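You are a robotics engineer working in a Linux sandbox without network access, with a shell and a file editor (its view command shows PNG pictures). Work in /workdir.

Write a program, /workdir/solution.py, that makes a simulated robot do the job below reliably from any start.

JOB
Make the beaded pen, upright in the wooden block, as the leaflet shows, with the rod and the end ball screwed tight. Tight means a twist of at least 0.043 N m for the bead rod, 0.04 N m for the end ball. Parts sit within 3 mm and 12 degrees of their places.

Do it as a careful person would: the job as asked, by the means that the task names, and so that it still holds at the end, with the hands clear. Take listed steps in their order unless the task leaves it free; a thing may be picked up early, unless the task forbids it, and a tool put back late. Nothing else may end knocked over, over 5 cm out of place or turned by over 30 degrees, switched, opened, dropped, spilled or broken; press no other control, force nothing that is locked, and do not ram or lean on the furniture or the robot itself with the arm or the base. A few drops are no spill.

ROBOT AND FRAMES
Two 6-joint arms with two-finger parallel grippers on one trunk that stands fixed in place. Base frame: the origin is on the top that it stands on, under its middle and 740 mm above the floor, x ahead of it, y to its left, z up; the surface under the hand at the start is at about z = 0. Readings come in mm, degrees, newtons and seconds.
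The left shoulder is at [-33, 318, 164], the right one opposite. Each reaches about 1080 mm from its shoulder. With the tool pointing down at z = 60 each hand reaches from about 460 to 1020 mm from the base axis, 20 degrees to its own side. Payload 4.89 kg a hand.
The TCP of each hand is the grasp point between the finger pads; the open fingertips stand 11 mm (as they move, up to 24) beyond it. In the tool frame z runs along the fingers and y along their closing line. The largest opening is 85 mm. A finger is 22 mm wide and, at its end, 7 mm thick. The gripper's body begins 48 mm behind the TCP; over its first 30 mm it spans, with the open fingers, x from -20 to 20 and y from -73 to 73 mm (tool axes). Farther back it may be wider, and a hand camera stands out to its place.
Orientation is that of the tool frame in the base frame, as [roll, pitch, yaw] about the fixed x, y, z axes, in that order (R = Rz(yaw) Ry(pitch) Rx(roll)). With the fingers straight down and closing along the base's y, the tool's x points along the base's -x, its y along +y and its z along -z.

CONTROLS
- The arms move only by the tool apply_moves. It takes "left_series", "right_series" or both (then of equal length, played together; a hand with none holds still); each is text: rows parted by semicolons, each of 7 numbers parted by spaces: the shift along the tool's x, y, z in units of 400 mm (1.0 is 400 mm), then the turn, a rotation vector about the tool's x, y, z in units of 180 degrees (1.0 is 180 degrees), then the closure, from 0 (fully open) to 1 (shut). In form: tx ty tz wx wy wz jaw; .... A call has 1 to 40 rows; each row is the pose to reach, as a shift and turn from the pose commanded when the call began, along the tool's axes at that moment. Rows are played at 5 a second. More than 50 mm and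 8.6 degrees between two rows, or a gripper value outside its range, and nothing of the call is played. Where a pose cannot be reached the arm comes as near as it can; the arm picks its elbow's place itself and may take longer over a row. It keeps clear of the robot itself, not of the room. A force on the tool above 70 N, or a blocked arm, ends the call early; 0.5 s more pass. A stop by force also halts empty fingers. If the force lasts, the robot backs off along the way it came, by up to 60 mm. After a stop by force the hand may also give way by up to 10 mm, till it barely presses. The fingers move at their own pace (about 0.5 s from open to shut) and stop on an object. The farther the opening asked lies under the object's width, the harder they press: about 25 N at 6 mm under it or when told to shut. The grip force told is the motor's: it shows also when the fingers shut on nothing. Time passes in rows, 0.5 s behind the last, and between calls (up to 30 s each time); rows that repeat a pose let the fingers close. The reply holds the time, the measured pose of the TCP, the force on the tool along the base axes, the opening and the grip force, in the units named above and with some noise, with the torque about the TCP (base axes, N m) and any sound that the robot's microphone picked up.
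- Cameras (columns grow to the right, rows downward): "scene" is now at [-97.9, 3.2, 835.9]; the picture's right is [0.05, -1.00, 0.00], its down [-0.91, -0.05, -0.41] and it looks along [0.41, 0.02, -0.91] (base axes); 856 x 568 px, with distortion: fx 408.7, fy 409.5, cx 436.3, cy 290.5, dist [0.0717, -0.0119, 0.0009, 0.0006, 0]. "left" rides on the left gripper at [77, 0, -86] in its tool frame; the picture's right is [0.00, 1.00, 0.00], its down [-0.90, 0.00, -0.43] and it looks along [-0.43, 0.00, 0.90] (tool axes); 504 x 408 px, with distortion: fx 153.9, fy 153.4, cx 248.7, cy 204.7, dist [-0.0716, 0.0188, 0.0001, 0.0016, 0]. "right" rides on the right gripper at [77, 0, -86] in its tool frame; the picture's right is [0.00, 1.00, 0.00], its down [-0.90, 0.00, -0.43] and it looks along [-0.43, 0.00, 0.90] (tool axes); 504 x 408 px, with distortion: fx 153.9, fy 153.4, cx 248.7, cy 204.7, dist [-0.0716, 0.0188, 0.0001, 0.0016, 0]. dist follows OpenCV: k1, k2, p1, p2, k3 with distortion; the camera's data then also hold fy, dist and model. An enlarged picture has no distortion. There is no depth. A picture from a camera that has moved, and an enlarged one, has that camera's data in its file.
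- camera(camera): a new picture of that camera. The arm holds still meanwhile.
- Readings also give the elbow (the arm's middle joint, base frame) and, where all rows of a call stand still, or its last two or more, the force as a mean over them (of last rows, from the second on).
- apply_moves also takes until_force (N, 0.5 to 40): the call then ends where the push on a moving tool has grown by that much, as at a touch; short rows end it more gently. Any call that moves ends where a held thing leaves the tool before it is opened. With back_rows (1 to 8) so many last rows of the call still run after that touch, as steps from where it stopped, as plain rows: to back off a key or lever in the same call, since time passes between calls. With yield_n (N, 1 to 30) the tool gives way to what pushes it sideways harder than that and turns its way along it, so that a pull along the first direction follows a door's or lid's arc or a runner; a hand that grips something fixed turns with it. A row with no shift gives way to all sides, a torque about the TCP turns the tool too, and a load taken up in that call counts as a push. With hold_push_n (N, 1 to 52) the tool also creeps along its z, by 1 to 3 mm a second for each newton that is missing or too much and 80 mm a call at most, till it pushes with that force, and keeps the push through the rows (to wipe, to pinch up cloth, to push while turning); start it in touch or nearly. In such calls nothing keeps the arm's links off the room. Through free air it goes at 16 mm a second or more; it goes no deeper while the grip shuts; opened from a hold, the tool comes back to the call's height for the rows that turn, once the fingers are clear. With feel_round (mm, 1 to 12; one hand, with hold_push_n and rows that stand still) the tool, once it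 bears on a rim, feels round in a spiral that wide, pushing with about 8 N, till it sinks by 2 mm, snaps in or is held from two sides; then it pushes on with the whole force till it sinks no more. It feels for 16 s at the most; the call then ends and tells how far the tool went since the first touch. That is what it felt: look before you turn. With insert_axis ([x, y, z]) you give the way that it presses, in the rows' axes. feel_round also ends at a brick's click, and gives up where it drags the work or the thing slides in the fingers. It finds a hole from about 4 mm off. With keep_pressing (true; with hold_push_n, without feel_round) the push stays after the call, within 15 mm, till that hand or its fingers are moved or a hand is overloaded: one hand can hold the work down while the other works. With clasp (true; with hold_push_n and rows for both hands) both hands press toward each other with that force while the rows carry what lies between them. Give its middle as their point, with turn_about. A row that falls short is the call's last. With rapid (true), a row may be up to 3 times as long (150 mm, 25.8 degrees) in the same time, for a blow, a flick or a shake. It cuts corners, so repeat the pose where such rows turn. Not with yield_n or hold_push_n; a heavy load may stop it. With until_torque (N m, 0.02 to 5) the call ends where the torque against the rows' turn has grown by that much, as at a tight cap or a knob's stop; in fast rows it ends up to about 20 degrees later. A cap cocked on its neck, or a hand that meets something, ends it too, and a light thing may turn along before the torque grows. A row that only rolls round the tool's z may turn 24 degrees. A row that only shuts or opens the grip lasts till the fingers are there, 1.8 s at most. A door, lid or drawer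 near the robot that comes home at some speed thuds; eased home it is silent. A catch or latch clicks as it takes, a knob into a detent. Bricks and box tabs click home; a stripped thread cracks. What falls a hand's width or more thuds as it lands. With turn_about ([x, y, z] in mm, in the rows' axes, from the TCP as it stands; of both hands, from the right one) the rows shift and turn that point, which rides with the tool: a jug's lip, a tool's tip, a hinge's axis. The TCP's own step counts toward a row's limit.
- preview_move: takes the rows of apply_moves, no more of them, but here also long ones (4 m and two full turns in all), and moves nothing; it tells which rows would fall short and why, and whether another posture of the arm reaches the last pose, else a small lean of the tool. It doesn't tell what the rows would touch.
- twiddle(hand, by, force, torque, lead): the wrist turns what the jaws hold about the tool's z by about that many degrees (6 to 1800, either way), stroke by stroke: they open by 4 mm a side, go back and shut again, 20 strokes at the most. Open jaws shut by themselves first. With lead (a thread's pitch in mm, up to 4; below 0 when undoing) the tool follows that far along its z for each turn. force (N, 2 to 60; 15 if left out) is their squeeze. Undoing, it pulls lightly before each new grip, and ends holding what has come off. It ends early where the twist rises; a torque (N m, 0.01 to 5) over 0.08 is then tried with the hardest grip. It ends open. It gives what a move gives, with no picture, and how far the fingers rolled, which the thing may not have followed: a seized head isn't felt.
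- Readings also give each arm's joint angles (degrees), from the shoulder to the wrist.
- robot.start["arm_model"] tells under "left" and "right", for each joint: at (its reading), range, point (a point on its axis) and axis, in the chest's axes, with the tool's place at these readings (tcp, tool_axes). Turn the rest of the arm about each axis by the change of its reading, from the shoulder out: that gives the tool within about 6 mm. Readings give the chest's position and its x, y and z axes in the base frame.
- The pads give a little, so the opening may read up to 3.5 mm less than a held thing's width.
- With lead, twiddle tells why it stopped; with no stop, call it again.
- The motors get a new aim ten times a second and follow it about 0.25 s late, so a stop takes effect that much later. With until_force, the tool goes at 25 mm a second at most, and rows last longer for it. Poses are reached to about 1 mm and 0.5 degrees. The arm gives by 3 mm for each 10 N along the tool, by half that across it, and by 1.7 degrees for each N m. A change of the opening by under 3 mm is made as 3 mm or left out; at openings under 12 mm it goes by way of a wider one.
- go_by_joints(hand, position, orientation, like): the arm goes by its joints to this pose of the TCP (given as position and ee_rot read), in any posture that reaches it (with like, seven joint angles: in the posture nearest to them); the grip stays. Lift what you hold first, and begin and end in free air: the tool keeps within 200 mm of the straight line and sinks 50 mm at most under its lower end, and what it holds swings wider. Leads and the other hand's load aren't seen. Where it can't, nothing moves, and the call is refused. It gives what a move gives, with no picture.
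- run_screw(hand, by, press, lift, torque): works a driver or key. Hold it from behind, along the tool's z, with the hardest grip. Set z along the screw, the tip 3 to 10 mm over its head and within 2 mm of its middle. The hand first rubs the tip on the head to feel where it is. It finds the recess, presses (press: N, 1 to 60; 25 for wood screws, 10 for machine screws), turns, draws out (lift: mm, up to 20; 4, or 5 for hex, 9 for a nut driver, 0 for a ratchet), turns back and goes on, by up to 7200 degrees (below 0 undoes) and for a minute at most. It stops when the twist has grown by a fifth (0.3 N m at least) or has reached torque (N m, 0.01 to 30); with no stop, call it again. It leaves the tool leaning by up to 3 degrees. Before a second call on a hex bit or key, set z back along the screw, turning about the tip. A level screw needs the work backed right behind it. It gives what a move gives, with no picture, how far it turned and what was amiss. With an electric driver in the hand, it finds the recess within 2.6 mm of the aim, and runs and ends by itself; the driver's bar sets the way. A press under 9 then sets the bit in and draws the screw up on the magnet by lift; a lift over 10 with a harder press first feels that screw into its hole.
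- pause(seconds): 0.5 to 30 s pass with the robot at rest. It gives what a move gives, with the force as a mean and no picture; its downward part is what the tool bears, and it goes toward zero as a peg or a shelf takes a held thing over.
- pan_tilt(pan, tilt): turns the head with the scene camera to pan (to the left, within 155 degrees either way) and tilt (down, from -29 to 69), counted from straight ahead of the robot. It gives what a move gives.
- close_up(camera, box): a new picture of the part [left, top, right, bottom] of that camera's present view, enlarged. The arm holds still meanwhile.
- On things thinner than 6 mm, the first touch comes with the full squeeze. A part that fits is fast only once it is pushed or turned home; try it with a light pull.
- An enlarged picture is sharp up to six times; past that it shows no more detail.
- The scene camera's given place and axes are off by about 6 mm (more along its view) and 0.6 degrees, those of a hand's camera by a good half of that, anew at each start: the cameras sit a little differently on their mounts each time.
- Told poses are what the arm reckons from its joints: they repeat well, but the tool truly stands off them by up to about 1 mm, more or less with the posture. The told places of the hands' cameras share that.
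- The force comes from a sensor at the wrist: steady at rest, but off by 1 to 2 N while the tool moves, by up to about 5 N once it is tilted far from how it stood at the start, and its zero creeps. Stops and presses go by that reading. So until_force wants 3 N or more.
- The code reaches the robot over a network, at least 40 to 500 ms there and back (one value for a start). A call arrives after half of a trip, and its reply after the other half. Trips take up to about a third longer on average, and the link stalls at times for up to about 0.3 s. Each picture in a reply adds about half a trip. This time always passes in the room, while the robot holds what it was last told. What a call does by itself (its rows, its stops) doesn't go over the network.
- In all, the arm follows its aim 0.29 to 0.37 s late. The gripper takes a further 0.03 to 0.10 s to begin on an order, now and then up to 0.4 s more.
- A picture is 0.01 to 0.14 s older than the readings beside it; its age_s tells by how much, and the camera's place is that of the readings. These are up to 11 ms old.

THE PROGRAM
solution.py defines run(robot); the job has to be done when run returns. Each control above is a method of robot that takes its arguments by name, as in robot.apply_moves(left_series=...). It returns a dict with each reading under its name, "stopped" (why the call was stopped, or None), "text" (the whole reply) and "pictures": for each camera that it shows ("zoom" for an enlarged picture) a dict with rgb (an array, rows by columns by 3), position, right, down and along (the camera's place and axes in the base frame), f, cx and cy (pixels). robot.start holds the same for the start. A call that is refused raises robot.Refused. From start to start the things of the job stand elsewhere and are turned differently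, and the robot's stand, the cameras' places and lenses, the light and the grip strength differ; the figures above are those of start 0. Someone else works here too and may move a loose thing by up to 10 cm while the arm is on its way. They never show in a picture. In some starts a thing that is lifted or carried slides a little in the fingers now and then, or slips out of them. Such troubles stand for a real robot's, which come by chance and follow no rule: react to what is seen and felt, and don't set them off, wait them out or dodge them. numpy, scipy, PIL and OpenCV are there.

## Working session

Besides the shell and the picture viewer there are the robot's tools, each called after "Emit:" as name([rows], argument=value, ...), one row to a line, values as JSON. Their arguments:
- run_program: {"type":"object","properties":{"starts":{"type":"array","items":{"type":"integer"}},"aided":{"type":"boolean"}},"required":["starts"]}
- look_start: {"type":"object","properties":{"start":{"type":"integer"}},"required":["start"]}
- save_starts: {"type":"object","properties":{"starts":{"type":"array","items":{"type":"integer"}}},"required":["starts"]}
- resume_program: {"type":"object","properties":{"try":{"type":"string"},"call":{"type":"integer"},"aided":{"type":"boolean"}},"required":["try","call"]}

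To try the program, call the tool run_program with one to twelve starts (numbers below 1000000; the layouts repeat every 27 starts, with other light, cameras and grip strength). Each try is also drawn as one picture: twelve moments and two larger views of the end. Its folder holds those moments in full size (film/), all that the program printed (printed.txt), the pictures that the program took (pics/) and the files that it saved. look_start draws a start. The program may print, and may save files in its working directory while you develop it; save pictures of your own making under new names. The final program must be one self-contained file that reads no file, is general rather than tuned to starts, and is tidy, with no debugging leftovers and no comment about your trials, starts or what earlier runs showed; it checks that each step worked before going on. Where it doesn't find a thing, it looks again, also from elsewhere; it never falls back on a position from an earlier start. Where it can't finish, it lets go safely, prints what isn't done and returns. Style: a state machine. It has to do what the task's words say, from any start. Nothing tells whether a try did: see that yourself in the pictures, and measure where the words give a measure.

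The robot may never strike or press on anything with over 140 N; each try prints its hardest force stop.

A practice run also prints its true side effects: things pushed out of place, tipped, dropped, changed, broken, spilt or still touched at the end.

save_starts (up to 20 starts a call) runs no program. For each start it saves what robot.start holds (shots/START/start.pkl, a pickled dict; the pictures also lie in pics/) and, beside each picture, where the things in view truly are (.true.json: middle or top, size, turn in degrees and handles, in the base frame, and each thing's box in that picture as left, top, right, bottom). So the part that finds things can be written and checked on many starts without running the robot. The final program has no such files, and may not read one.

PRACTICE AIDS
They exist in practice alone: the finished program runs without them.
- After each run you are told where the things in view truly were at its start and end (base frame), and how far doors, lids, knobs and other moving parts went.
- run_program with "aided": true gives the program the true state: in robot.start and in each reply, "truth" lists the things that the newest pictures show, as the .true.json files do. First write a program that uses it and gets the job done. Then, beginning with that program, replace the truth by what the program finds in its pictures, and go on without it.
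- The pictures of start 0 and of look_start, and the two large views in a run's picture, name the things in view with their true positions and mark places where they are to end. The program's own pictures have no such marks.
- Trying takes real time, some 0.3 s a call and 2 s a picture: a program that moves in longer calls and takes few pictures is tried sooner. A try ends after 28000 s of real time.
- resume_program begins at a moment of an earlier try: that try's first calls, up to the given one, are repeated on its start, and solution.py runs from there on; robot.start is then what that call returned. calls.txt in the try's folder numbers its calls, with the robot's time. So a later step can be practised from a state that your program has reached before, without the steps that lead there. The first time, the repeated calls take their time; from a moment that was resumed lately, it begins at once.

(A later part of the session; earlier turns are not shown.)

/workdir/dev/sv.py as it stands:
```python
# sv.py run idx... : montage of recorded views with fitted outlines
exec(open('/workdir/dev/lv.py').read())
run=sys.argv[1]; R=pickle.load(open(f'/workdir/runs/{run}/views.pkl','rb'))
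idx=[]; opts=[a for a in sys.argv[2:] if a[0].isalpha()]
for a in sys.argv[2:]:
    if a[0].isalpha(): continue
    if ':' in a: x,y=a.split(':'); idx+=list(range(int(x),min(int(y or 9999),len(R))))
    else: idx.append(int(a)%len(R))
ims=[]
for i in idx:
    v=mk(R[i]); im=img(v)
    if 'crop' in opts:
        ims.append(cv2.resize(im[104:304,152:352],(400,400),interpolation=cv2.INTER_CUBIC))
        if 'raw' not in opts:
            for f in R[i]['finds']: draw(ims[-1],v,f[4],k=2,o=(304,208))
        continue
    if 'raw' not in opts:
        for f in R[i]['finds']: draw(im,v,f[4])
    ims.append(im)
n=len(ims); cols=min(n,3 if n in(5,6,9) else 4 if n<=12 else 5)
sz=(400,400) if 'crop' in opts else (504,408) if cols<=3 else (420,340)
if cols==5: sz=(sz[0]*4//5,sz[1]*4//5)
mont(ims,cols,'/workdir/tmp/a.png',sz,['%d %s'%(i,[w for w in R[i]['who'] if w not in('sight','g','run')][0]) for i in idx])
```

```bash
cd /workdir; sed -n '/== seat_barrel/,$p' runs/032_start9/log.txt | cut -c1-250 | head -120
```

```text
[57] == seat_barrel 105.0
[58] grip 268.0 0.025 30.0
[64] pinpoint block's hole [ 165.65 -102.69   46.27] [-0.16 -0.04  0.27] 0.815 [#19, #20]
[65]    tips [0.54 0.38 0.5  0.39 0.15 0.17 0.22] #21
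[66]    upper [-0.27  0.16 -0.84] [-0.21  0.   -0.84] 0.556 #22
[66] gauge [-0.37  0.16 -0.73] [ 0.33  0.3  53.27] -0.745 [('short pe', [177.0, -101.0, 95.0], -143.0, 0)]
[69] mate 0 False [-0.43  0.14 42.13] [-0.1  0.5  0.3]
[70] home False [-0.63 -0.06 28.33] 28.0 [0.  0.1 0. ]
[70] == leave 128.9
[71] == check 130.3
[74]   MOVED short pen barrel [267. 143.  54.] [ 166. -103.   46.] -143.0 0
[74] check barrel [ 165.77 -102.32   81.  ] [0.12 0.37 0.  ] 0.609 #23 [('wooden p', [166.0, -103.0, 23.0], -75.0, 0), ('short pe', [166.0, -103.0, 46.0], -143.0, 0)]
[74] == locate 133.3
[77] board 0.25 [291. -30.] 87.5 -0.0208
[77] board 0.49 [ 246. -285.] 100.0 0.00179
[77] board 0.629 [222. 111.] 85.0 -0.669
[77] layout {'block': (array([ 165., -102.,    0.]), 15.0), 'beads': (array([ 246., -285.,    0.]), np.float64(100.0)), 'parts': (array([222., 111.,   0.]), np.float64(265.0))}
[77] == pick 137.7
[78] grip 233.3 0 30.0
[80] pick cartridge [263.2   74.74  96.  ] [3.41 2.18 0.  ] 0.554 #25
[82] pick cartridge [263.11  74.76  96.  ] [-0.09  0.02  0.  ] 0.658 #26
[84] gripped 4.4 17.0 [0.2 0.9 0.2]
[85] == seat_cartridge 155.9
[86] grip 268.0 0.025 30.0
[92] pinpoint barrel [ 165.79 -102.47   81.77] [ 0.02 -0.15  0.77] 0.695 [#27, #28]
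[93]    tips [0.78 0.41 0.76 0.45 0.49 0.41 0.37] #29
[94]    upper [ 0.91 -0.01  9.09] [0.26 0.   9.09] 0.674 #30
[94] gauge [ 0.06 -0.02 10.2 ] [ 2.34  0.1  81.16] -1.8 [('brass in', [174.0, -101.0, 133.0], -129.0, 2)]
[97] mate 0 False [-0.03  0.1  77.51] [0.7 0.4 0.3]
[98] home False [-0.03  0.1  27.01] 26.9 [-0.1  0.7  0.3]
[98] == leave 181.0
[99] == check 182.4
[102] check cartridge [ 164.54 -102.72   90.  ] [-1.23 -0.4   0.  ] 0.558 #31 [('wooden p', [166.0, -103.0, 23.0], -75.0, 0), ('brass in', [166.0, -103.0, 51.0], -130.0, 1)]
[102] == locate 185.2
[105] board 0.239 [291. -33.] 87.5 -0.0159
[105] board 0.507 [ 246. -285.] 100.0 0.00529
[105] board 0.624 [225. 111.] 85.0 -0.682
[105] layout {'block': (array([ 165., -102.,    0.]), 15.0), 'beads': (array([ 246., -285.,    0.]), np.float64(100.0)), 'parts': (array([225., 111.,   0.]), np.float64(265.0))}
[105] == pick 189.5
[106] grip 244.5 0 30.0
[108] pick bead rod [181.92 149.52 114.  ] [-1.3  -0.27  0.  ] 0.702 #33
[110] pick bead rod [182.1  149.69 114.  ] [0.19 0.17 0.  ] 0.693 #34
[112] gripped 2.4 14.9 [0.2 0.4 0.7]
[113] == set_rod 208.7
[114] grip 268.0 -0.05 30.0
[120] pinpoint barrel [ 166.05 -102.53   81.96] [ 0.28 -0.21  0.96] 0.646 [#35, #36]
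[121]    tips [0.54 0.34 0.49 0.34 0.35 0.3  0.29] #37
[122]    upper [ -1.69   1.03 -20.12] [ -0.04   0.   -20.13] 0.406 #38
[122] gauge [ -0.99   1.04 -20.74] [ 1.88  0.25 55.2 ] -2.2 [('bead rod', [176.0, -101.0, 152.0], -151.0, 0)]
[125] mate 0 False [  0.52   0.4  101.67] [0.4 1.  2.7]
[127] grip 268.0 -2.2 30.0
[133] pinpoint barrel [ 165.64 -102.53   82.01] [-0.12 -0.21  1.01] 0.605 [#39, #40]
[134]    tips [0.53 0.31 0.38 0.32 0.35 0.27 0.25] #41
[135]    upper [ -1.18   1.08 -20.73] [ -0.99   1.04 -20.74] 0.39 #42
[135] gauge [ -1.06   1.08 -20.84] [ 2.01  0.13 55.09] -2.3 [('bead rod', [176.0, -101.0, 150.0], -170.0, 2)]
[138] mate 0 False [ -0.05   0.49 101.67] [0.2 1.2 2.4]
[140] grip 268.0 -2.3 30.0
[146] pinpoint barrel [ 165.84 -102.45   80.78] [ 0.07 -0.13 -0.22] 0.6 [#43, #44]
[147]    tips [0.52 0.32 0.35 0.32 0.35 0.27 0.25] #45
[148]    upper [  6.22   1.7  -21.15] [ -1.06   1.08 -20.84] 0.395 #46
[148] gauge [  0.28   1.73 -15.47] [-0.83 -0.08 60.5 ] 0.843 [('bead rod', [177.0, -101.0, 150.0], -170.0, 2)]
[151] mate 1.3 False [ -0.1    0.15 100.09] [0.2 0.1 0.4]
[152]   STOP apply_moves stopped in row 7 (right hand): the force on the tool changed by as much as was asked; the  [164.8, -102.5, 159.9] [0.7, 0.3, 1.4]
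[152] home True [ 0.2   0.05 99.39] 95.0 [0.7 0.3 1.4]
[152] == leave 270.7
[153]   MOVED bead rod [182. 149.  66.] [  13. -147.    4.] -79.0 94
[153] == check 272.1
[156] check bead rod [ 172.28 -105.36  174.25] [ 6.52 -3.04  0.  ] 0.0538 #47 [('wooden p', [166.0, -103.0, 23.0], -75.0, 0), ('bead rod', [13.0, -147.0, 4.0], -79.0, 94)]
[156] NOTE check failed
[156] == screw_rod 275.1
[163] hold 240 [-49, -49, -39, -23, -8, 8, 26, 40, 17, -30, -60, -79, -91, -98, -1000, -1000]
[168] sight barrel [ 166.59 -101.04   46.  ] [0.82 1.28 0.  ] 0.686 #48
[170] gripped 11.9 21.2 [1.7 1.8 2.8]
[174] grip 278.0 0 29.9
[178] pinpoint rod's tip [ 163.46 -105.58  176.02] [-2.31 -3.26  3.02] 0.266 [#50, #51]
[178] TROUBLE the rod's tip is not where it should be
[178] == recover 319.1
[194] board 0.253 [291. -30.] 87.5 -0.0225
[194] board 0.498 [ 246. -285.] 100.0 -0.000455
[194] board 0.622 [222. 111.] 85.0 -0.677
[194] layout {'block': (array([ 165., -102.,    0.]), 15.0), 'beads': (array([ 246., -285.,    0.]), np.float64(280.0)), 'parts': (array([222., 111.,   0.]), np.float64(265.0))}
[194] [('bead rod', [13.0, -147.0, 4.0], -79.0, 94)]
[194] == screw_rod 350.1
[199] hold 240 [-49, -49, -39, -23, -8, 8, 26, 40, 17, -30, -60, -79, -91, -98, -1000, -1000]
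[204] sight barrel [ 166.63 -100.74   46.  ] [0.87 1.58 0.  ] 0.687 #53
[206] gripped 11.9 20.7 [1.5 2.6 2.2]
[210] grip 278.0 0 29.9
[214] pinpoint rod's tip [ 164.16 -106.33  176.72] [-1.61 -4.01  3.72] 0.279 [#55, #56]
[214] TROUBLE the rod's tip is not where it should be
[214] == recover 392.8
[230] board 0.259 [291. -30.] 87.5 -0.0185
[230] board 0.489 [ 243. -285.] 102.5 0.00816
[230] board 0.622 [222. 111.] 85.0 -0.677
[230] layout {'block': (array([ 165., -102.,    0.]), 15.0), 'beads': (array([ 243., -285.,    0.]), np.float64(102.5)), 'parts': (array([222., 111.,   0.]), np.float64(265.0))}
[230] [('bead rod', [13.0, -147.0, 4.0], -79.0, 94)]
[230] == screw_rod 423.9
[235] hold 240 [-49, -49, -39, -23, -8, 8, 26, 40, 17, -30, -60, -79, -91, -98, -1000, -1000]
[240] sight barrel [ 166.61 -100.53   46.  ] [0.84 1.79 0.  ] 0.702 #58
[242] gripped 11.9 21.0 [1.5 2.2 2.4]
[246] grip 278.0 0 29.9
[250] pinpoint rod's tip [ 163.79 -105.24  174.89] [-1.97 -2.92  1.89] 0.279 [#60, #61]
[250] TROUBLE the rod's tip is not where it should be
[250] == recover 466.4
[266] board 0.253 [291. -30.] 87.5 -0.0218
[266] board 0.497 [ 246. -285.] 100.0 -0.00534
[266] board 0.624 [222. 111.] 85.0 -0.678
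[266] layout {'block': (array([ 165., -102.,    0.]), 15.0), 'beads': (array([ 246., -285.,    0.]), np.float64(280.0)), 'parts': (array([222., 111.,   0.]), np.float64(265.0))}
[266] [('bead rod', [13.0, -147.0, 4.0], -79.0, 94)]
[266] == screw_rod 497.4
[271] hold 240 [-49, -49, -39, -23, -8, 8, 26, 40, 17, -30, -60, -79, -91, -98, -1000, -1000]
[276] sight barrel [ 166.3  -100.73   46.  ] [0.53 1.59 0.  ] 0.703 #63
[278] gripped 11.9 21.4 [1.8 1.9 2.2]
[282] grip 278.0 0 29.9
[286] pinpoint rod's tip [ 164.05 -106.21  176.99] [-1.72 -3.89  3.99] 0.269 [#65, #66]
[286] TROUBLE the rod's tip is not where it should be
[286] == recover 539.8
[302] board 0.243 [291. -30.] 90.0 -0.0214
[302] board 0.5 [ 246. -285.] 100.0 -0.000103
[302] board 0.62 [222. 111.] 85.0 -0.676
[302] layout {'block': (array([ 165., -102.,    0.]), 15.0), 'beads': (array([ 246., -285.,    0.]), np.float64(280.0)), 'parts': (array([222., 111.,   0.]), np.float64(265.0))}
```

```bash
cd /workdir; python3 dev/sv.py 032_start9 35:47; sed -n '/== set_rod/,/== recover/p' runs/032_start2/log.txt | cut -c1-250 | head -90
```

```text
[113] == set_rod 235.9
[114] grip 255.3 0.025 30.0
[116]   SLID bead rod [-0.02  0.27 28.3   0.  ] [-0.48  0.07 30.2   0.  ] at [ 175.  -166.5  234.2]
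[120] pinpoint barrel [ 170.98 -176.47   81.4 ] [-0.91  0.01  0.4 ] 0.623 [#35, #36]
[121]    tips [0.52 0.33 0.52 0.32 0.26 0.24 0.28] #37
[122]    upper [ -2.25  -0.55 -20.13] [ -0.03   0.   -20.13] 0.502 #38
[122] gauge [ -1.68  -0.54 -20.65] [ 3.16  0.05 55.19] -3.6 [('bead rod', [183.0, -178.0, 148.0], -139.0, 0)]
[123]   SLID bead rod [-0.48  0.07 30.2   0.  ] [ 0.21  0.6  31.35  4.  ] at [ 171.2 -176.4  179.3]
[124]   STOP apply_moves stopped in row 4 (right hand): the force on the tool changed by as much as was asked; the  [170.8, -176.8, 169.4] [-0.1, -0.4, 1.9]
[124] mate 0 True [  0.18  -0.31 114.12] [-0.1 -0.4  1.9]
[126] grip 255.3 -3.6 30.0
[132] pinpoint barrel [ 170.97 -177.06   81.98] [-0.92 -0.58  0.98] 0.592 [#39, #40]
[133]    tips [0.55 0.31 0.37 0.31 0.27 0.21 0.2 ] #41
[134]    upper [ -1.77  -0.55 -20.65] [ -1.68  -0.54 -20.65] 0.503 #42
[134] gauge [ -1.68  -0.55 -20.73] [ 3.16  0.27 55.11] -3.7 [('bead rod', [184.0, -177.0, 148.0], -139.0, 4)]
[136]   STOP apply_moves stopped in row 4 (right hand): the force on the tool changed by as much as was asked; the  [170.8, -176.8, 169.2] [0.0, -0.7, 2.7]
[136] mate 0 True [  0.21   0.5  114.  ] [ 0.  -0.7  2.7]
[138] grip 255.3 -3.7 30.0
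[144] pinpoint barrel [ 170.87 -176.84   83.1 ] [-1.02 -0.36  2.1 ] 0.59 [#43, #44]
[145]    tips [0.56 0.32 0.36 0.32 0.26 0.25 0.2 ] #45
[146]    upper [ -1.75  -0.51 -20.72] [ -1.68  -0.55 -20.73] 0.49 #46
[146] gauge [ -1.7   -0.51 -20.77] [ 3.17  0.27 55.07] -3.7 [('bead rod', [184.0, -178.0, 147.0], -139.0, 4)]
[148]   STOP apply_moves stopped in row 4 (right hand): the force on the tool changed by as much as was asked; the  [169.4, -177.0, 169.3] [-0.1, -0.5, 2.2]
[148] mate 1.3 True [  0.2   -0.03 114.14] [-0.1 -0.5  2.2]
[150] grip 255.3 -3.7 30.0
[153]   SLID bead rod [ 0.21  0.6  31.35  4.  ] [-0.59  0.45 33.51  4.  ] at [ 174.6 -166.8  179.4]
[156] pinpoint barrel [ 171.07 -177.09   81.55] [-0.82 -0.62  0.55] 0.582 [#47, #48]
[157]    tips [0.55 0.32 0.5  0.31 0.31 0.24 0.21] #49
[158]    upper [ -1.65  -0.56 -20.78] [ -1.7   -0.51 -20.77] 0.463 #50
[158] gauge [ -2.    -0.57 -20.45] [ 3.83  0.16 55.32] -4.4 [('bead rod', [184.0, -177.0, 146.0], -140.0, 4)]
[160]   STOP apply_moves stopped in row 4 (right hand): the force on the tool changed by as much as was asked; the  [171.9, -177.0, 170.7] [0.7, -0.6, 1.8]
[160] mate -1.3 True [ -0.03   0.32 115.25] [ 0.7 -0.6  1.8]
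[162] grip 255.3 -4.4 30.0
[168] pinpoint barrel [ 171.17 -177.03   81.73] [-0.72 -0.55  0.73] 0.597 [#51, #52]
[169]    tips [0.58 0.31 0.36 0.32 0.31 0.3  0.23] #53
[170]    upper [ -2.11  -0.57 -20.45] [ -2.    -0.57 -20.45] 0.465 #54
[170] gauge [ -2.08  -0.57 -20.47] [ 3.98  0.25 55.28] -4.6 [('bead rod', [184.0, -177.0, 146.0], -139.0, 4)]
[172]   STOP apply_moves stopped in row 4 (right hand): the force on the tool changed by as much as was asked; the  [168.1, -176.9, 170.8] [0.1, -0.4, 2.3]
[172] mate 2.6 True [ -0.02   0.13 115.38] [ 0.1 -0.4  2.3]
[174] grip 255.3 -4.6 30.0
[180] pinpoint barrel [ 171.32 -176.72   81.1 ] [-0.58 -0.24  0.1 ] 0.588 [#55, #56]
[181]    tips [0.57 0.32 0.36 0.31 0.27 0.3  0.22] #57
[182]    upper [ -1.95  -0.59 -20.48] [ -2.08  -0.57 -20.47] 0.442 #58
[182] gauge [ -2.07  -0.59 -20.38] [ 3.98  0.26 55.38] -4.6 [('bead rod', [184.0, -177.0, 146.0], -140.0, 4)]
[184]   STOP apply_moves stopped in row 5 (right hand): the force on the tool changed by as much as was asked; the  [173.8, -176.8, 162.3] [0.1, -0.3, 1.2]
[184] mate -2.6 True [  0.35   0.35 106.78] [ 0.1 -0.3  1.2]
[185] TROUBLE it does not go onto the barrel
[185] == recover 358.5
[189] == set_rod 364.2
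[190] grip 255.3 -4.6 30.0
[191]   SLID bead rod [-0.02  0.06 33.9   0.  ] [-0.42 -0.   32.84  5.  ] at [ 175.2 -167.   234.7]
[195] pinpoint barrel [ 171.24 -176.83   81.38] [-0.66 -0.35  0.38] 0.596 [#60, #61]
[196]    tips [0.58 0.31 0.36 0.32 0.27 0.3  0.23] #62
[197]    upper [ -1.8   -0.55 -20.4 ] [ -2.07  -0.59 -20.38] 0.457 #63
[197] gauge [ -2.01  -0.55 -20.2 ] [ 3.91  0.27 55.56] -4.5 [('bead rod', [184.0, -178.0, 146.0], -139.0, 5)]
[199]   STOP apply_moves stopped in row 4 (right hand): the force on the tool changed by as much as was asked; the  [171.5, -176.9, 170.8] [0.1, -0.1, 1.6]
[199] mate 0 True [  0.71   0.16 115.1 ] [ 0.1 -0.1  1.6]
[201] grip 255.3 -4.5 30.0
[207] pinpoint barrel [ 171.27 -176.7    81.23] [-0.62 -0.22  0.23] 0.605 [#64, #65]
[208]    tips [0.58 0.32 0.36 0.32 0.27 0.31 0.22] #66
[209]    upper [ -2.2   -0.53 -20.18] [ -2.01  -0.55 -20.2 ] 0.469 #67
[209] gauge [ -2.05  -0.53 -20.32] [ 3.97  0.26 55.44] -4.5 [('bead rod', [184.0, -177.0, 146.0], -140.0, 5)]
[211]   STOP apply_moves stopped in row 4 (right hand): the force on the tool changed by as much as was asked; the  [170.9, -176.9, 170.9] [0.0, -0.4, 1.6]
[211] mate 0 True [  0.09   0.03 115.32] [ 0.  -0.4  1.6]
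[213] grip 255.3 -4.5 30.0
[219] pinpoint barrel [ 171.3  -176.93   81.35] [-0.6  -0.46  0.35] 0.591 [#68, #69]
[220]    tips [0.58 0.31 0.36 0.31 0.27 0.3  0.23] #70
[221]    upper [ -2.04  -1.7  -20.32] [ -2.05  -0.53 -20.32] 0.452 #71
[221] gauge [ -2.07  -1.7  -20.29] [ 4.    0.22 55.44] -4.6 [('bead rod', [184.0, -178.0, 146.0], -140.0, 5)]
[223]   STOP apply_moves stopped in row 4 (right hand): the force on the tool changed by as much as was asked; the  [169.7, -176.8, 170.7] [-0.3, -0.5, 2.1]
[223] mate 1.3 True [  0.16   0.21 115.11] [-0.3 -0.5  2.1]
[225] grip 255.3 -4.6 30.0
[231] pinpoint barrel [ 171.44 -176.74   81.22] [-0.45 -0.26  0.22] 0.586 [#72, #73]
[232]    tips [0.57 0.33 0.35 0.29 0.28 0.27 0.22] #74
[233]    upper [ -1.98  -1.76 -20.3 ] [ -2.07  -1.7  -20.29] 0.434 #75
[233] gauge [ -2.03  -1.76 -20.25] [ 3.94  0.31 55.48] -4.5 [('bead rod', [184.0, -178.0, 146.0], -139.0, 5)]
[235]   STOP apply_moves stopped in row 4 (right hand): the force on the tool changed by as much as was asked; the  [172.3, -176.8, 170.8] [0.3, -0.3, 2.2]
[235] mate -1.3 True [  0.02   0.32 115.18] [ 0.3 -0.3  2.2]
[237] grip 255.3 -4.5 30.0
[243] pinpoint barrel [ 171.33 -177.03   81.38] [-0.57 -0.55  0.38] 0.592 [#76, #77]
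[244]    tips [0.57 0.31 0.35 0.29 0.26 0.26 0.22] #78
[245]    upper [ -2.    -1.76 -20.26] [ -2.03  -1.76 -20.25] 0.438 #79
[245] gauge [ -2.07  -1.77 -20.19] [ 4.03  0.24 55.54] -4.6 [('bead rod', [184.0, -177.0, 146.0], -140.0, 4)]
[247]   STOP apply_moves stopped in row 4 (right hand): the force on the tool changed by as much as was asked; the  [168.6, -177.0, 170.8] [-0.1, -0.5, 2.1]
[247] mate 2.6 True [  0.33   0.01 115.12] [-0.1 -0.5  2.1]
[249] grip 255.3 -4.6 30.0
[255] pinpoint barrel [ 171.47 -176.76   81.22] [-0.42 -0.28  0.22] 0.588 [#80, #81]
[256]    tips [0.56 0.31 0.35 0.29 0.25 0.27 0.21] #82
[257]    upper [ -2.02  -1.75 -20.2 ] [ -2.07  -1.77 -20.19] 0.443 #83
[257] gauge [ -2.05  -1.75 -20.16] [ 4.    0.27 55.57] -4.6 [('bead rod', [184.0, -178.0, 146.0], -140.0, 5)]
```

View /workdir/tmp/a.png

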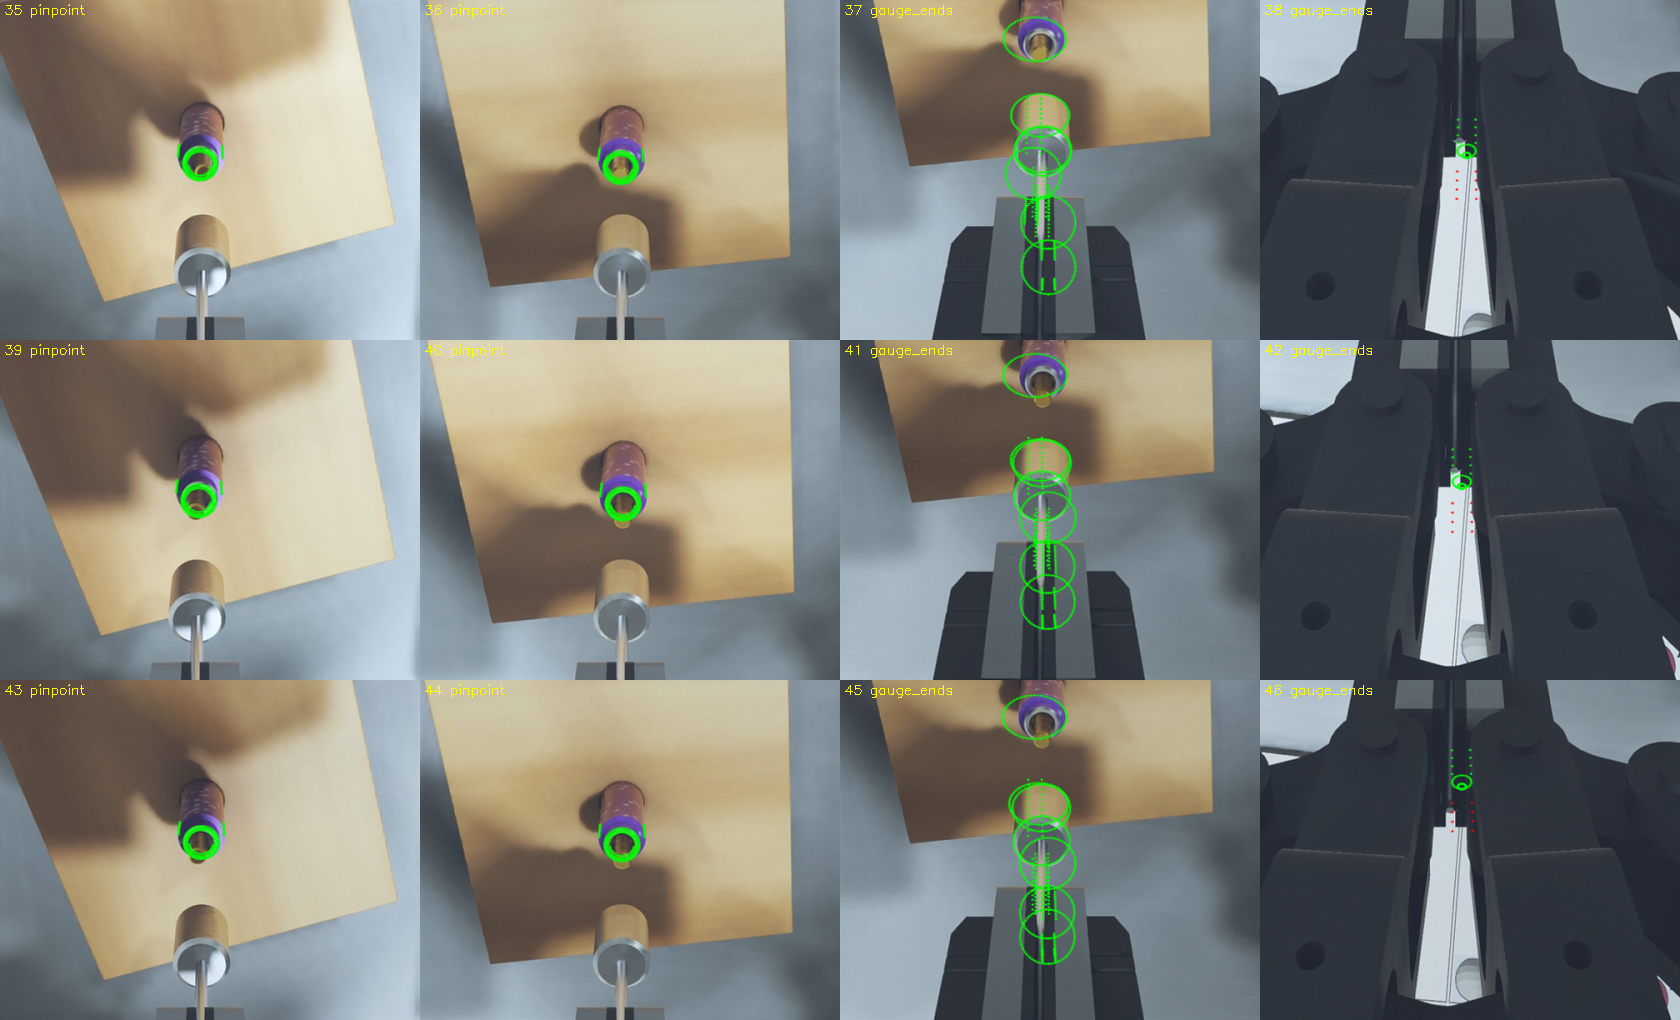

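```bash
cd /workdir; sed -n '/== set_ball/,/== recover/p' runs/032_start0/log.txt | cut -c1-220 | head -70; echo; sed -n '/== set_ball/,/== recover/p' runs/032_start13/log.txt | cut -c1-220 | head -48; echo;  sed -n '/== set_ball/,$p' runs/032_start16/log.txt | cut -c1-220 | head -40
```

```text
[476] == set_ball 951.1
[483] hold 240 [-51, -47, -38, -21, -7, 10, 27, 40, 40, 40, 40, -1000, -1000, -1000, -1000, -1000]
[488] sight barrel [233.98 -23.73  46.  ] [1.11 2.68 0.  ] 0.704 #124
[490] gripped 12.0 24.5 [ 1.1  2.4 -1.8]
[492]   SLID end ball [-0.78  0.34 18.7   3.  ] [-0.73  0.33 18.    7.  ] at [ 220.6 -110.8  660. ]
[494] grip 268.1 0.025 30.0
[499] pinpoint rod's tip [232.48 -26.34 172.05] [-0.39  0.06  0.05] 0.624 [#126, #127]
[500]    tips [0.57] #128
[500] gauge [ 0.08 -0.06 17.92] [ 0.08 -0.06 17.92] 0.025 [('end ball', [234.0, -26.0, 196.0], -142.0, 7)]
[503] mate 0 False [ -0.46   0.06 176.38] [-1.   1.1  1.4]
[505] grip 268.1 0.025 30.0
[511] pinpoint rod's tip [232.62 -26.29 171.6 ] [-0.24  0.11 -0.4 ] 0.612 [#129, #130]
[512]    tips [0.59] #131
[512] gauge [ 0.1   0.   17.92] [ 0.1   0.   17.92] 0.025 [('end ball', [234.0, -26.0, 196.0], -142.0, 7)]
[515] mate 0 False [ -0.53   0.48 176.18] [-0.9  1.2  2.1]
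[517] grip 268.1 0.025 30.0
[523] pinpoint rod's tip [232.7  -26.25 171.69] [-0.17  0.15 -0.31] 0.613 [#132, #133]
[524]    tips [0.58] #134
[524] gauge [ 0.1  -0.   17.92] [ 0.1  -0.   17.92] 0.025 [('end ball', [234.0, -26.0, 196.0], -142.0, 7)]
[527] mate 1.3 False [ -0.31   0.12 176.28] [-0.2  1.   1.8]
[529] grip 268.1 0.025 30.0
[535] pinpoint rod's tip [232.56 -26.38 172.22] [-0.31  0.02  0.22] 0.605 [#135, #136]
[536]    tips [0.58] #137
[536] gauge [ 0.08  0.   17.92] [ 0.08  0.   17.92] 0.025 [('end ball', [234.0, -26.0, 196.0], -142.0, 7)]
[539]   STOP apply_moves stopped in row 10 (right hand): the force on the tool changed by as much as was asked; the [233.8, -26.0, 195.0] [-0.3, 0.4, 1.0]
[539] mate -1.3 True [ -0.14   0.19 177.08] [-0.3  0.4  1. ]
[541] grip 268.1 0.025 30.0
[547] pinpoint rod's tip [232.6  -26.4  172.04] [-0.27  0.01  0.04] 0.608 [#138, #139]
[548]    tips [0.58] #140
[548] gauge [ 0.14 -0.   17.92] [ 0.14 -0.   17.92] 0.025 [('end ball', [234.0, -26.0, 196.0], -142.0, 7)]
[551]   STOP apply_moves stopped in row 10 (right hand): the force on the tool changed by as much as was asked; the [230.4, -26.8, 194.2] [0.1, 0.9, 0.4]
[551] mate 2.6 True [  0.22  -0.06 176.28] [0.1 0.9 0.4]
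[553] grip 268.1 0.025 30.0
[559] pinpoint rod's tip [232.17 -26.87 171.88] [-0.7  -0.47 -0.12] 0.571 [#141, #142]
[560]    tips [0.57] #143
[560] gauge [ 0.05 -0.02 17.92] [ 0.05 -0.02 17.92] 0.025 [('end ball', [234.0, -26.0, 196.0], -141.0, 7)]
[563] mate -2.6 False [  0.3   -0.42 175.88] [0.9 0.6 1. ]
[564]   STOP apply_moves stopped in row 4 (right hand): the force on the tool changed by as much as was asked; the  [235.2, -26.6, 193.6] [0.8, 0.4, 0.8]
[564] home True [  0.4   -0.12 175.68] 170.5 [0.8 0.4 0.8]
[565] == leave 1116.0
[566]   MOVED end ball [237. 164.  32.] [297. -35.   9.] 46.0 79
[566]   SOUND heard: thud
[566] == check 1117.8
[567]   MOVED end ball [297. -35.   9.] [287. -54.   5.] -115.0 146
[569] check end ball [238.87 -25.33 174.  ] [6.   1.07 0.  ] 0.249 #144 [('wooden p', [232.0, -26.0, 23.0], -94.0, 0), ('end ball', [287.0, -54.0, 5.0], -115.0, 146)]
[569] NOTE check failed
[569] == screw_ball 1120.9
[570] grip 268.1 0 29.9
[575] pinpoint ball [225.76 -26.38 173.95] [-7.11  0.02  0.45] 0.489 [#145, #146]
[578] gripped 2.4 19.2 [0.  1.4 0.3]
[578] TROUBLE the fingers shut to 2.4 mm on the end ball
[578] == recover 1142.0

[474] == set_ball 829.3
[481] hold 240 [-51, -48, -43, -27, -13, 4, 21, 30, 28, -1000, -1000, -1000, -1000, -1000, -1000, -1000]
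[486] sight barrel [156.32 -38.36  46.  ] [0.56 0.79 0.  ] 0.742 #124
[488] gripped 12.0 44.0 [ 3.9 -1.4 -1. ]
[492] grip 275.9 8.54e-05 30.0
[497] pinpoint rod's tip [154.82 -39.6  171.51] [-0.95 -0.44 -0.49] 0.57 [#126, #127]
[498]    tips [0.5] #128
[498] gauge [ 0.3   0.32 18.18] [ 0.3   0.32 18.18] 8.54e-05 [('end ball', [156.0, -39.0, 195.0], -130.0, 7)]
[501]   STOP apply_moves stopped in row 10 (right hand): the force on the tool changed by as much as was asked; the [154.7, -39.6, 194.8] [-0.5, -1.1, -1.4]
[501] mate 0 True [ -0.49   0.22 176.62] [-0.5 -1.1 -1.4]
[503] grip 275.9 8.54e-05 30.0
[509] pinpoint rod's tip [154.78 -40.2  171.34] [-0.99 -1.05 -0.66] 0.605 [#129, #130]
[510]    tips [0.49] #131
[510] gauge [ 0.44  0.32 18.18] [ 0.44  0.32 18.18] 8.54e-05 [('end ball', [157.0, -38.0, 196.0], -130.0, 7)]
[513]   STOP apply_moves stopped in row 10 (right hand): the force on the tool changed by as much as was asked; the [154.7, -39.9, 194.9] [-0.1, -1.0, -1.3]
[513] mate 0 True [ -0.59   0.49 176.72] [-0.1 -1.  -1.3]
[515] grip 275.9 8.54e-05 30.0
[521] pinpoint rod's tip [154.74 -39.68 171.67] [-1.02 -0.52 -0.33] 0.616 [#132, #133]
[522]    tips [0.47] #134
[522] gauge [ 0.44  0.37 18.18] [ 0.44  0.37 18.18] 8.54e-05 [('end ball', [157.0, -39.0, 196.0], -130.0, 8)]
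[525]   STOP apply_moves stopped in row 10 (right hand): the force on the tool changed by as much as was asked; the [154.2, -39.7, 195.0] [0.9, -0.7, -0.4]
[525] mate 1.3 True [  0.19   0.57 176.82] [ 0.9 -0.7 -0.4]
[527] grip 275.9 8.54e-05 30.0
[533] pinpoint rod's tip [154.66 -39.62 171.41] [-1.1  -0.47 -0.59] 0.612 [#135, #136]
[534]    tips [0.49] #137
[534] gauge [ 0.44  0.37 18.18] [ 0.44  0.37 18.18] 8.54e-05 [('end ball', [157.0, -39.0, 195.0], -130.0, 8)]
[537]   STOP apply_moves stopped in row 10 (right hand): the force on the tool changed by as much as was asked; the [156.9, -39.3, 195.4] [0.7, -1.4, 0.2]
[537] mate -1.3 True [  0.46   0.2  177.22] [ 0.7 -1.4  0.2]
[539] grip 275.9 8.54e-05 30.0
[545] pinpoint rod's tip [154.46 -39.85 172.18] [-1.31 -0.7   0.18] 0.634 [#138, #139]
[546]    tips [0.48] #140
[546] gauge [ 0.48  0.38 18.18] [ 0.48  0.38 18.18] 8.54e-05 [('end ball', [157.0, -39.0, 195.0], -129.0, 8)]
[549]   STOP apply_moves stopped in row 10 (right hand): the force on the tool changed by as much as was asked; the [152.8, -40.4, 194.6] [1.2, 0.0, -1.8]
[549] mate 2.6 True [  0.27   0.4  176.42] [ 1.2  0.  -1.8]
[551] grip 275.9 8.54e-05 30.0
[557] pinpoint rod's tip [154.25 -40.21 171.83] [-1.51 -1.06 -0.17] 0.618 [#141, #142]
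[558]    tips [0.46] #143
[558] gauge [ 0.36  0.35 18.17] [ 0.36  0.35 18.17] 8.54e-05 [('end ball', [157.0, -39.0, 196.0], -129.0, 8)]
[561]   STOP apply_moves stopped in row 10 (right hand): the force on the tool changed by as much as was asked; the [156.7, -39.5, 195.5] [0.4, -1.0, -0.4]
[561] mate -2.6 True [ -0.5    0.24 177.33] [ 0.4 -1.  -0.4]
[562] TROUBLE it does not go onto the rod's tip
[562] == recover 967.3
[579] == set_ball 998.1
[584] hold 240 [-51, -48, -43, -27, -13, 4, 21, 30, 28, -1000, -1000, -1000, -1000, -1000, -1000, -1000]
[589] sight barrel [156.25 -38.32  46.  ] [0.48 0.84 0.  ] 0.74 #145
[591] gripped 12.0 44.0 [ 3.5 -1.3 -0.8]
[595] grip 275.9 8.54e-05 30.0
[600] pinpoint rod's tip [153.86 -39.45 172.08] [-1.91 -0.3   0.08] 0.601 [#147, #148]

[439] == set_ball 807.0
[446] hold 235 [-48, -52, -37, -24, -10, 7, 10, 6, 2, -1000, -1000, -1000, -1000, -1000, -1000, -1000]
[451] sight barrel [129.11 -56.38  46.  ] [1.31 1.28 0.  ] 0.744 #112
[453] gripped 12.0 22.2 [ 1.1  1.9 -0.3]
[457] grip 278.1 -0.025 30.0
[462] pinpoint rod's tip [127.64 -57.95 171.39] [-0.16 -0.28 -0.61] 0.607 [#114, #115]
[463]    tips [0.55] #116
[463] gauge [ 0.29  0.25 18.08] [ 0.29  0.25 18.08] -0.025 [('end ball', [129.0, -57.0, 196.0], -159.0, 6)]
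[466] mate 0 False [  0.01  -0.1  175.62] [-0.4  0.7  0.9]
[467]   STOP apply_moves stopped in row 6 (right hand): the force on the tool changed by as much as was asked; the  [127.8, -58.1, 193.2] [-0.5, 0.1, 1.2]
[467] home True [ -0.19   0.   175.12] 170.5 [-0.5  0.1  1.2]
[468] == leave 862.5
[469] == check 863.9
[472] check end ball [128.97 -58.57 174.  ] [ 1.16 -0.9   0.  ] 0.657 #117 [('wooden p', [128.0, -57.0, 23.0], -110.0, 0), ('end ball', [128.0, -58.0, 175.0], 141.0, 0)]
[472] == screw_ball 866.6
[473] grip 278.1 0 29.9
[478] pinpoint ball [127.87 -58.42 174.77] [ 0.07 -0.76  1.27] 0.679 [#118, #119]
[481] gripped 11.7 21.9 [-0.1  1.3  0.9]
[484] wrench 118.0 0 [-0.2  0.3  0. ] [('short pe', [128.0, -58.0, 46.0], -72.0, 0), ('bead rod', [128.0, -58.0, 124.0], -158.0, 0), ('end ball', [128.0, -58.0, 174.0], -99.0, 0)]
[487] gripped 11.7 22.4 [-0.1 -0.3  0.7]
[490] wrench 118.0 0 [0.  0.6 0.3] [('short pe', [128.0, -58.0, 46.0], -72.0, 0), ('bead rod', [128.0, -58.0, 124.0], -157.0, 0), ('end ball', [128.0, -58.0, 174.0], 23.0, 0)]
[493] gripped 12.0 22.2 [0.  0.8 1.2]
[496] wrench 118.0 0 [0.  0.5 0.4] [('short pe', [128.0, -58.0, 46.0], -71.0, 0), ('bead rod', [128.0, -58.0, 124.0], -157.0, 0), ('end ball', [128.0, -58.0, 174.0], 144.0, 0)]
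[499] gripped 11.7 22.2 [-0.2  0.6  0.7]
[502] wrench 118.0 0 [ 0.1 -0.1  0.1] [('short pe', [128.0, -58.0, 46.0], -71.0, 0), ('bead rod', [128.0, -58.0, 124.0], -157.0, 0), ('end ball', [128.0, -58.0, 173.0], -96.0, 0)]
[505] gripped 11.7 21.7 [-0.1 -0.2  3.1]
[506]   STOP apply_moves stopped in row 15 (right hand): the torque grew by the amount asked; the commanded pose is [127.9, -58.7, 191.1] [-0.5, 0.8, 0.8]
[511]    felt [0.04 0.04 0.04 0.04]
[516]    felt [-0.03 -0.03 -0.03 -0.03]
[516] wrench 232.3 0.0699 [0.  0.6 0.2] [('short pe', [128.0, -58.0, 46.0], -71.0, 0), ('bead rod', [128.0, -58.0, 124.0], -157.0, 0), ('end ball', [128.0, -58.0, 173.0], 144.0, 0)]
[518] gripped 11.7 21.8 [-0.1  1.   1. ]
[519]   STOP apply_moves stopped in row 3 (right hand): the torque grew by the amount asked; the commanded pose is  [128.0, -58.4, 190.8] [-0.2, 0.8, 0.3]
[524]    felt [0.06 0.06 0.05 0.06]
[529]    felt [-0.01 -0.01 -0.01 -0.01]
[529] wrench 340.9 0.0675 [-0.2  0.8  0.8] [('short pe', [128.0, -58.0, 46.0], -71.0, 0), ('bead rod', [128.0, -58.0, 124.0], -157.0, 0), ('end ball', [128.0, -58.0, 173.0], 142.0, 0)]
[531] gripped 11.7 22.2 [0.5 0.2 0.6]
[532]   STOP apply_moves stopped in row 2 (right hand): the torque grew by the amount asked; the commanded pose is  [127.8, -58.3, 190.7] [0.2, 0.6, 0.3]
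[537]    felt [0.05 0.05 0.04 0.04]
[542]    felt [-0.03 -0.04 -0.03 -0.03]
[542] wrench 343.9 0.0775 [0.  0.1 0.4] [('short pe', [128.0, -58.0, 46.0], -71.0, 0), ('bead rod', [128.0, -58.0, 124.0], -157.0, 0), ('end ball', [128.0, -58.0, 173.0], 142.0, 0)]
```

```bash
cd /workdir; sed -n '/== screw_rod/,$p' runs/032_start5/log.txt | cut -c1-220 | head -110 | grep -v "tint\|board"
```

```text
[131] == screw_rod 261.2
[138] hold 240 [-49, -49, -40, -24, -10, 7, 24, 40, 40, 36, -16, -51, -73, -87, -96, -101]
[143] sight barrel [252.68 -98.33  46.  ] [1.48 0.91 0.  ] 0.732 #40
[145] gripped 12.4 26.8 [1.6 5.4 0.4]
[149] grip 258.2 0 29.9
[153] pinpoint rod's tip [251.12 -99.44 173.9 ] [-0.08 -0.2   0.9 ] 0.689 [#42, #43]
[157] gripped 2.5 20.9 [ 0.3 -0.7  1. ]
[163] gripped 2.5 20.6 [ 0.6 -0.5  0.3]
[169] gripped 2.5 21.2 [ 0.6 -0.5  0. ]
[175] gripped 2.5 20.7 [ 0.5 -1.   0.7]
[181] gripped 2.5 21.0 [-0.2 -0.3  0.7]
[184] [('short pe', [251.0, -99.0, 46.0], -162.0, 0), ('bead rod', [251.0, -99.0, 124.0], -155.0, 0)]
[184] == tighten_rod 407.9
[185] grip 258.2 0 29.9
[191] pinpoint rod's cap [251.1  -99.78  95.18] [-0.09 -0.54 -0.82] 0.632 [#44, #45]
[192] grip 254.1 -25 18.3
[195] gripped 12.4 26.6 [ 2.1 -0.8  1.1]
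[200]    felt [0.06 0.06 0.03 0.02]
[205]    felt [0.03 0.03 0.03 0.05]
[205] wrench 218.1 0.00611 [ 0.6 -0.5  0.3] [('short pe', [251.0, -99.0, 46.0], -162.0, 0), ('bead rod', [251.0, -99.0, 124.0], -179.0, 0), ('end ball', [215.0, 82.0, 32.0], -103.0, 0)]
[207] gripped 12.4 26.4 [ 1.1 -1.7  0.8]
[212]    felt [0.04 0.03 0.05 0.04]
[217]    felt [0.04 0.02 0.01 0.  ]
[217] wrench 218.1 0.0224 [ 0.1 -0.1  0.4] [('short pe', [251.0, -99.0, 46.0], -162.0, 0), ('bead rod', [251.0, -99.0, 124.0], -179.0, 0), ('end ball', [215.0, 82.0, 32.0], -103.0, 0)]
[219] gripped 12.4 27.4 [ 0.9 -0.6  0.2]
[224]    felt [0.03 0.01 0.01 0.04]
[229]    felt [0.02 0.01 0.   0.05]
[229] wrench 218.1 4.06e-05 [-0.1 -0.9  0.3] [('short pe', [251.0, -99.0, 46.0], -162.0, 0), ('bead rod', [251.0, -99.0, 124.0], -179.0, 0), ('end ball', [215.0, 82.0, 32.0], -103.0, 0)]
[231] gripped 12.4 26.8 [ 2.1 -1.1  1. ]
[236]    felt [0.04 0.05 0.07 0.05]
[241]    felt [0.03 0.06 0.02 0.04]
[241] wrench 218.1 0.0127 [ 0.5 -0.3  0.6] [('short pe', [251.0, -99.0, 46.0], -162.0, 0), ('bead rod', [251.0, -99.0, 124.0], -179.0, 0), ('end ball', [215.0, 82.0, 32.0], -103.0, 0)]
[243] gripped 12.4 27.1 [ 1.3 -0.8  0.6]
[248]    felt [0.02 0.03 0.03 0.02]
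[253]    felt [ 0.01 -0.    0.03  0.02]
[253] wrench 218.1 0.00703 [ 0.1 -0.3  0.5] [('short pe', [251.0, -99.0, 46.0], -162.0, 0), ('bead rod', [251.0, -99.0, 124.0], -179.0, 0), ('end ball', [215.0, 82.0, 32.0], -103.0, 0)]
[255] gripped 12.4 27.0 [ 2.6 -1.4  0.5]
[260]    felt [0.07 0.07 0.05 0.08]
[265]    felt [0.05 0.04 0.03 0.02]
[265] wrench 218.1 0.031 [ 0.1 -0.6  0.4] [('short pe', [251.0, -99.0, 46.0], -162.0, 0), ('bead rod', [251.0, -99.0, 124.0], -179.0, 0), ('end ball', [215.0, 82.0, 32.0], -103.0, 0)]
[266] NOTE not tight
[275] == locate 565.4
[277] layout {'block': (array([252., -99.,   0.]), 65.0), 'parts': (array([267., 105.,   0.]), np.float64(257.5)), 'beads': (array([ 327., -273.,    0.]), np.float64(262.5))}
[279] stock (-52, -55) gold spacer 0.853 [ 280.11 -213.46   28.  ] #47
[280] stock (-52, 0) pink bead 0.863 [ 334.59 -220.     31.  ] #48
[281] stock (-52, 55) yellow bead 0.889 [ 389.49 -226.6    32.  ] #49
[282] stock (0, -55) white bead 0.848 [ 273.94 -264.91   32.  ] #50
[283] stock (0, 0) teal bead 0.767 [ 328.5 -271.6   34. ] #51
[284] stock (0, 55) pink bead 0 [ 383.03 -278.37   31.  ] #52
[285] stock (52, -55) pink bead 0 [ 267.39 -317.81   31.  ] #53
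[286] stock (52, 0) pink bead 0.829 [ 322.42 -323.54   31.  ] #54
[287] stock (52, 55) gold spacer 0.711 [ 376.97 -329.85   28.  ] #55
[287] == pick 573.8
[288] grip 114.3 0 29.7
[290] pick pink bead [ 334.17 -220.21   31.  ] [-0.42 -0.21  0.  ] 0.803 #56
[292] pick pink bead [ 334.55 -220.16   31.  ] [0.38 0.05 0.  ] 0.698 #57
[294] gripped 12.1 26.7 [0.5 0.4 3.7]
[295] == thread_bead 599.1
[296] grip 164.2 0 30.0
[302] pinpoint rod's tip [251.47 -99.21 171.97] [ 0.28  0.03 -0.03] 0.641 [#58, #59]
```

```bash
cd /workdir; sed -n '/def mate/,/def hold_barrel/p;/def set_ball/,/def inspect/p;/def seat_ball/,/def inspect/p' tmp/src_031/e_job.py | head -130; grep -n "def " tmp/src_031/e_job.py | tr '\n' ' '; python3 dev/sv.py 032_start13 121:135
```

```text
    def set_ball(self):
        self.hold_barrel()
        hand = self.use(self.right)
        tip, yaw = at_height(self.pen, ROD_TOP), self.left.yaw + 90
        place = at_height(self.pen, ROD_TOP + 24) - attitude(yaw) @ self.held
        self.travel(place, yaw)
        self.lower(place)
        for radius in (6, 2):
            tip, view = self.sight(rod_tip(8), tip, radius, "rod's tip", 0.4)
            bead, match = view.find(BALL.shape, view.from_tool(self.held), 3)
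            log('held', view.in_tool(bead), self.held, match)
            bead = view.from_tool(self.held)
            above = hand.aim + at_height(tip - bead, 0)
            hand.go(above - 2 * UP, rest=2)
        self.lower(above + (ROD_TOP + 8 - bead[2]) * UP)
        touched = hand.feel(above + (ROD_TOP - 2 - bead[2]) * UP, 3, step=0.5)
        log('ball', touched, hand.place + hand.axes @ self.held, hand.reading('contact_force'), truth(self, 'ball', 'rod', 'barrel'))
        hand.zoom(tip)
        self.tip = tip
        return self.screw_ball

    def screw_ball(self):
        hand = self.hand
        axis = hand.aim + hand.aim_axes @ self.held
        neutral = hand.posture(axis).neutral_yaw
        self.held = None
        for stroke in range(8):
            if self.wrench(axis, neutral - 120, 22):
                break
            hand.go(hand.aim - 0.5 * UP, neutral + 120)
            self.grip(BALL.width)
        else:
            raise Trouble("the ball does not come tight")
        hand.go(at_height(hand.aim, TRAVEL), opening=30, rest=2)
        self.sight(BALL.shape, at_height(axis, 172.5), 3, "ball", 0)
        self.release_barrel()
        return self.next_part()

    def finish(self):
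        return None


def run(robot):
    job = Job(robot)
    state = job.start
    troubles = Counter()
    while state:
        log('==', state.__name__, job.readings["time"])
        try:
            state = state()
        except Trouble as trouble:
            print(f"{job.part.name}: {trouble}")
            log('TROUBLE', trouble)
            troubles[job.step] += 1
            state = job.recover if troubles[job.step] < 3 else None
16:    def __init__(self, robot): 26:    def part(self): 31:    def other(self, hand): 34:    def follow(self, hand, way): 39:    def park(self, hand): 46:    def use(self, hand): 55:    def rise(self, hand): 59:    def travel(self, place, yaw, lean=0.0): 65:    def lower(self, place, yaw=None, lean=None): 69:    def obstacles(self, hand, pen=True): 77:    def choose_grip(self, point, reach, leans, pen=True): 96:    def look_round(self, wanted): 117:    def sight(self, shape, guess, radius, what, least=0.4): 126:    def calibrate_camera(self, hand): 135:        def misses(x): 156:    def take_stock(self): 172:    def start(self): 179:    def calibrate(self): 186:    def recover(self): 201:    def locate(self): 220:    def pick(self): 249:    def present(self, z, back=0.0): 257:    def let_go(self): 261:    def next_part(self): 266:    def seat_barrel(self): 283:    def seat_cartridge(self): 298:    def set_rod(self): 313:    def hold_barrel(self): 318:        def room(yaw): 338:    def release_barrel(self): 347:    def find_tip(self, z): 358:    def grip(self, width): 362:    def wrench(self, axis, last, opening): 375:    def screw_rod(self): 392:    def tighten_rod(self): 398:        def pose(yaw): 401:        def room(first): 419:    def thread_bead(self): 443:    def set_ball(self): 464:    def screw_ball(self): 481:    def finish(self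): 485:def run(robot): 
```

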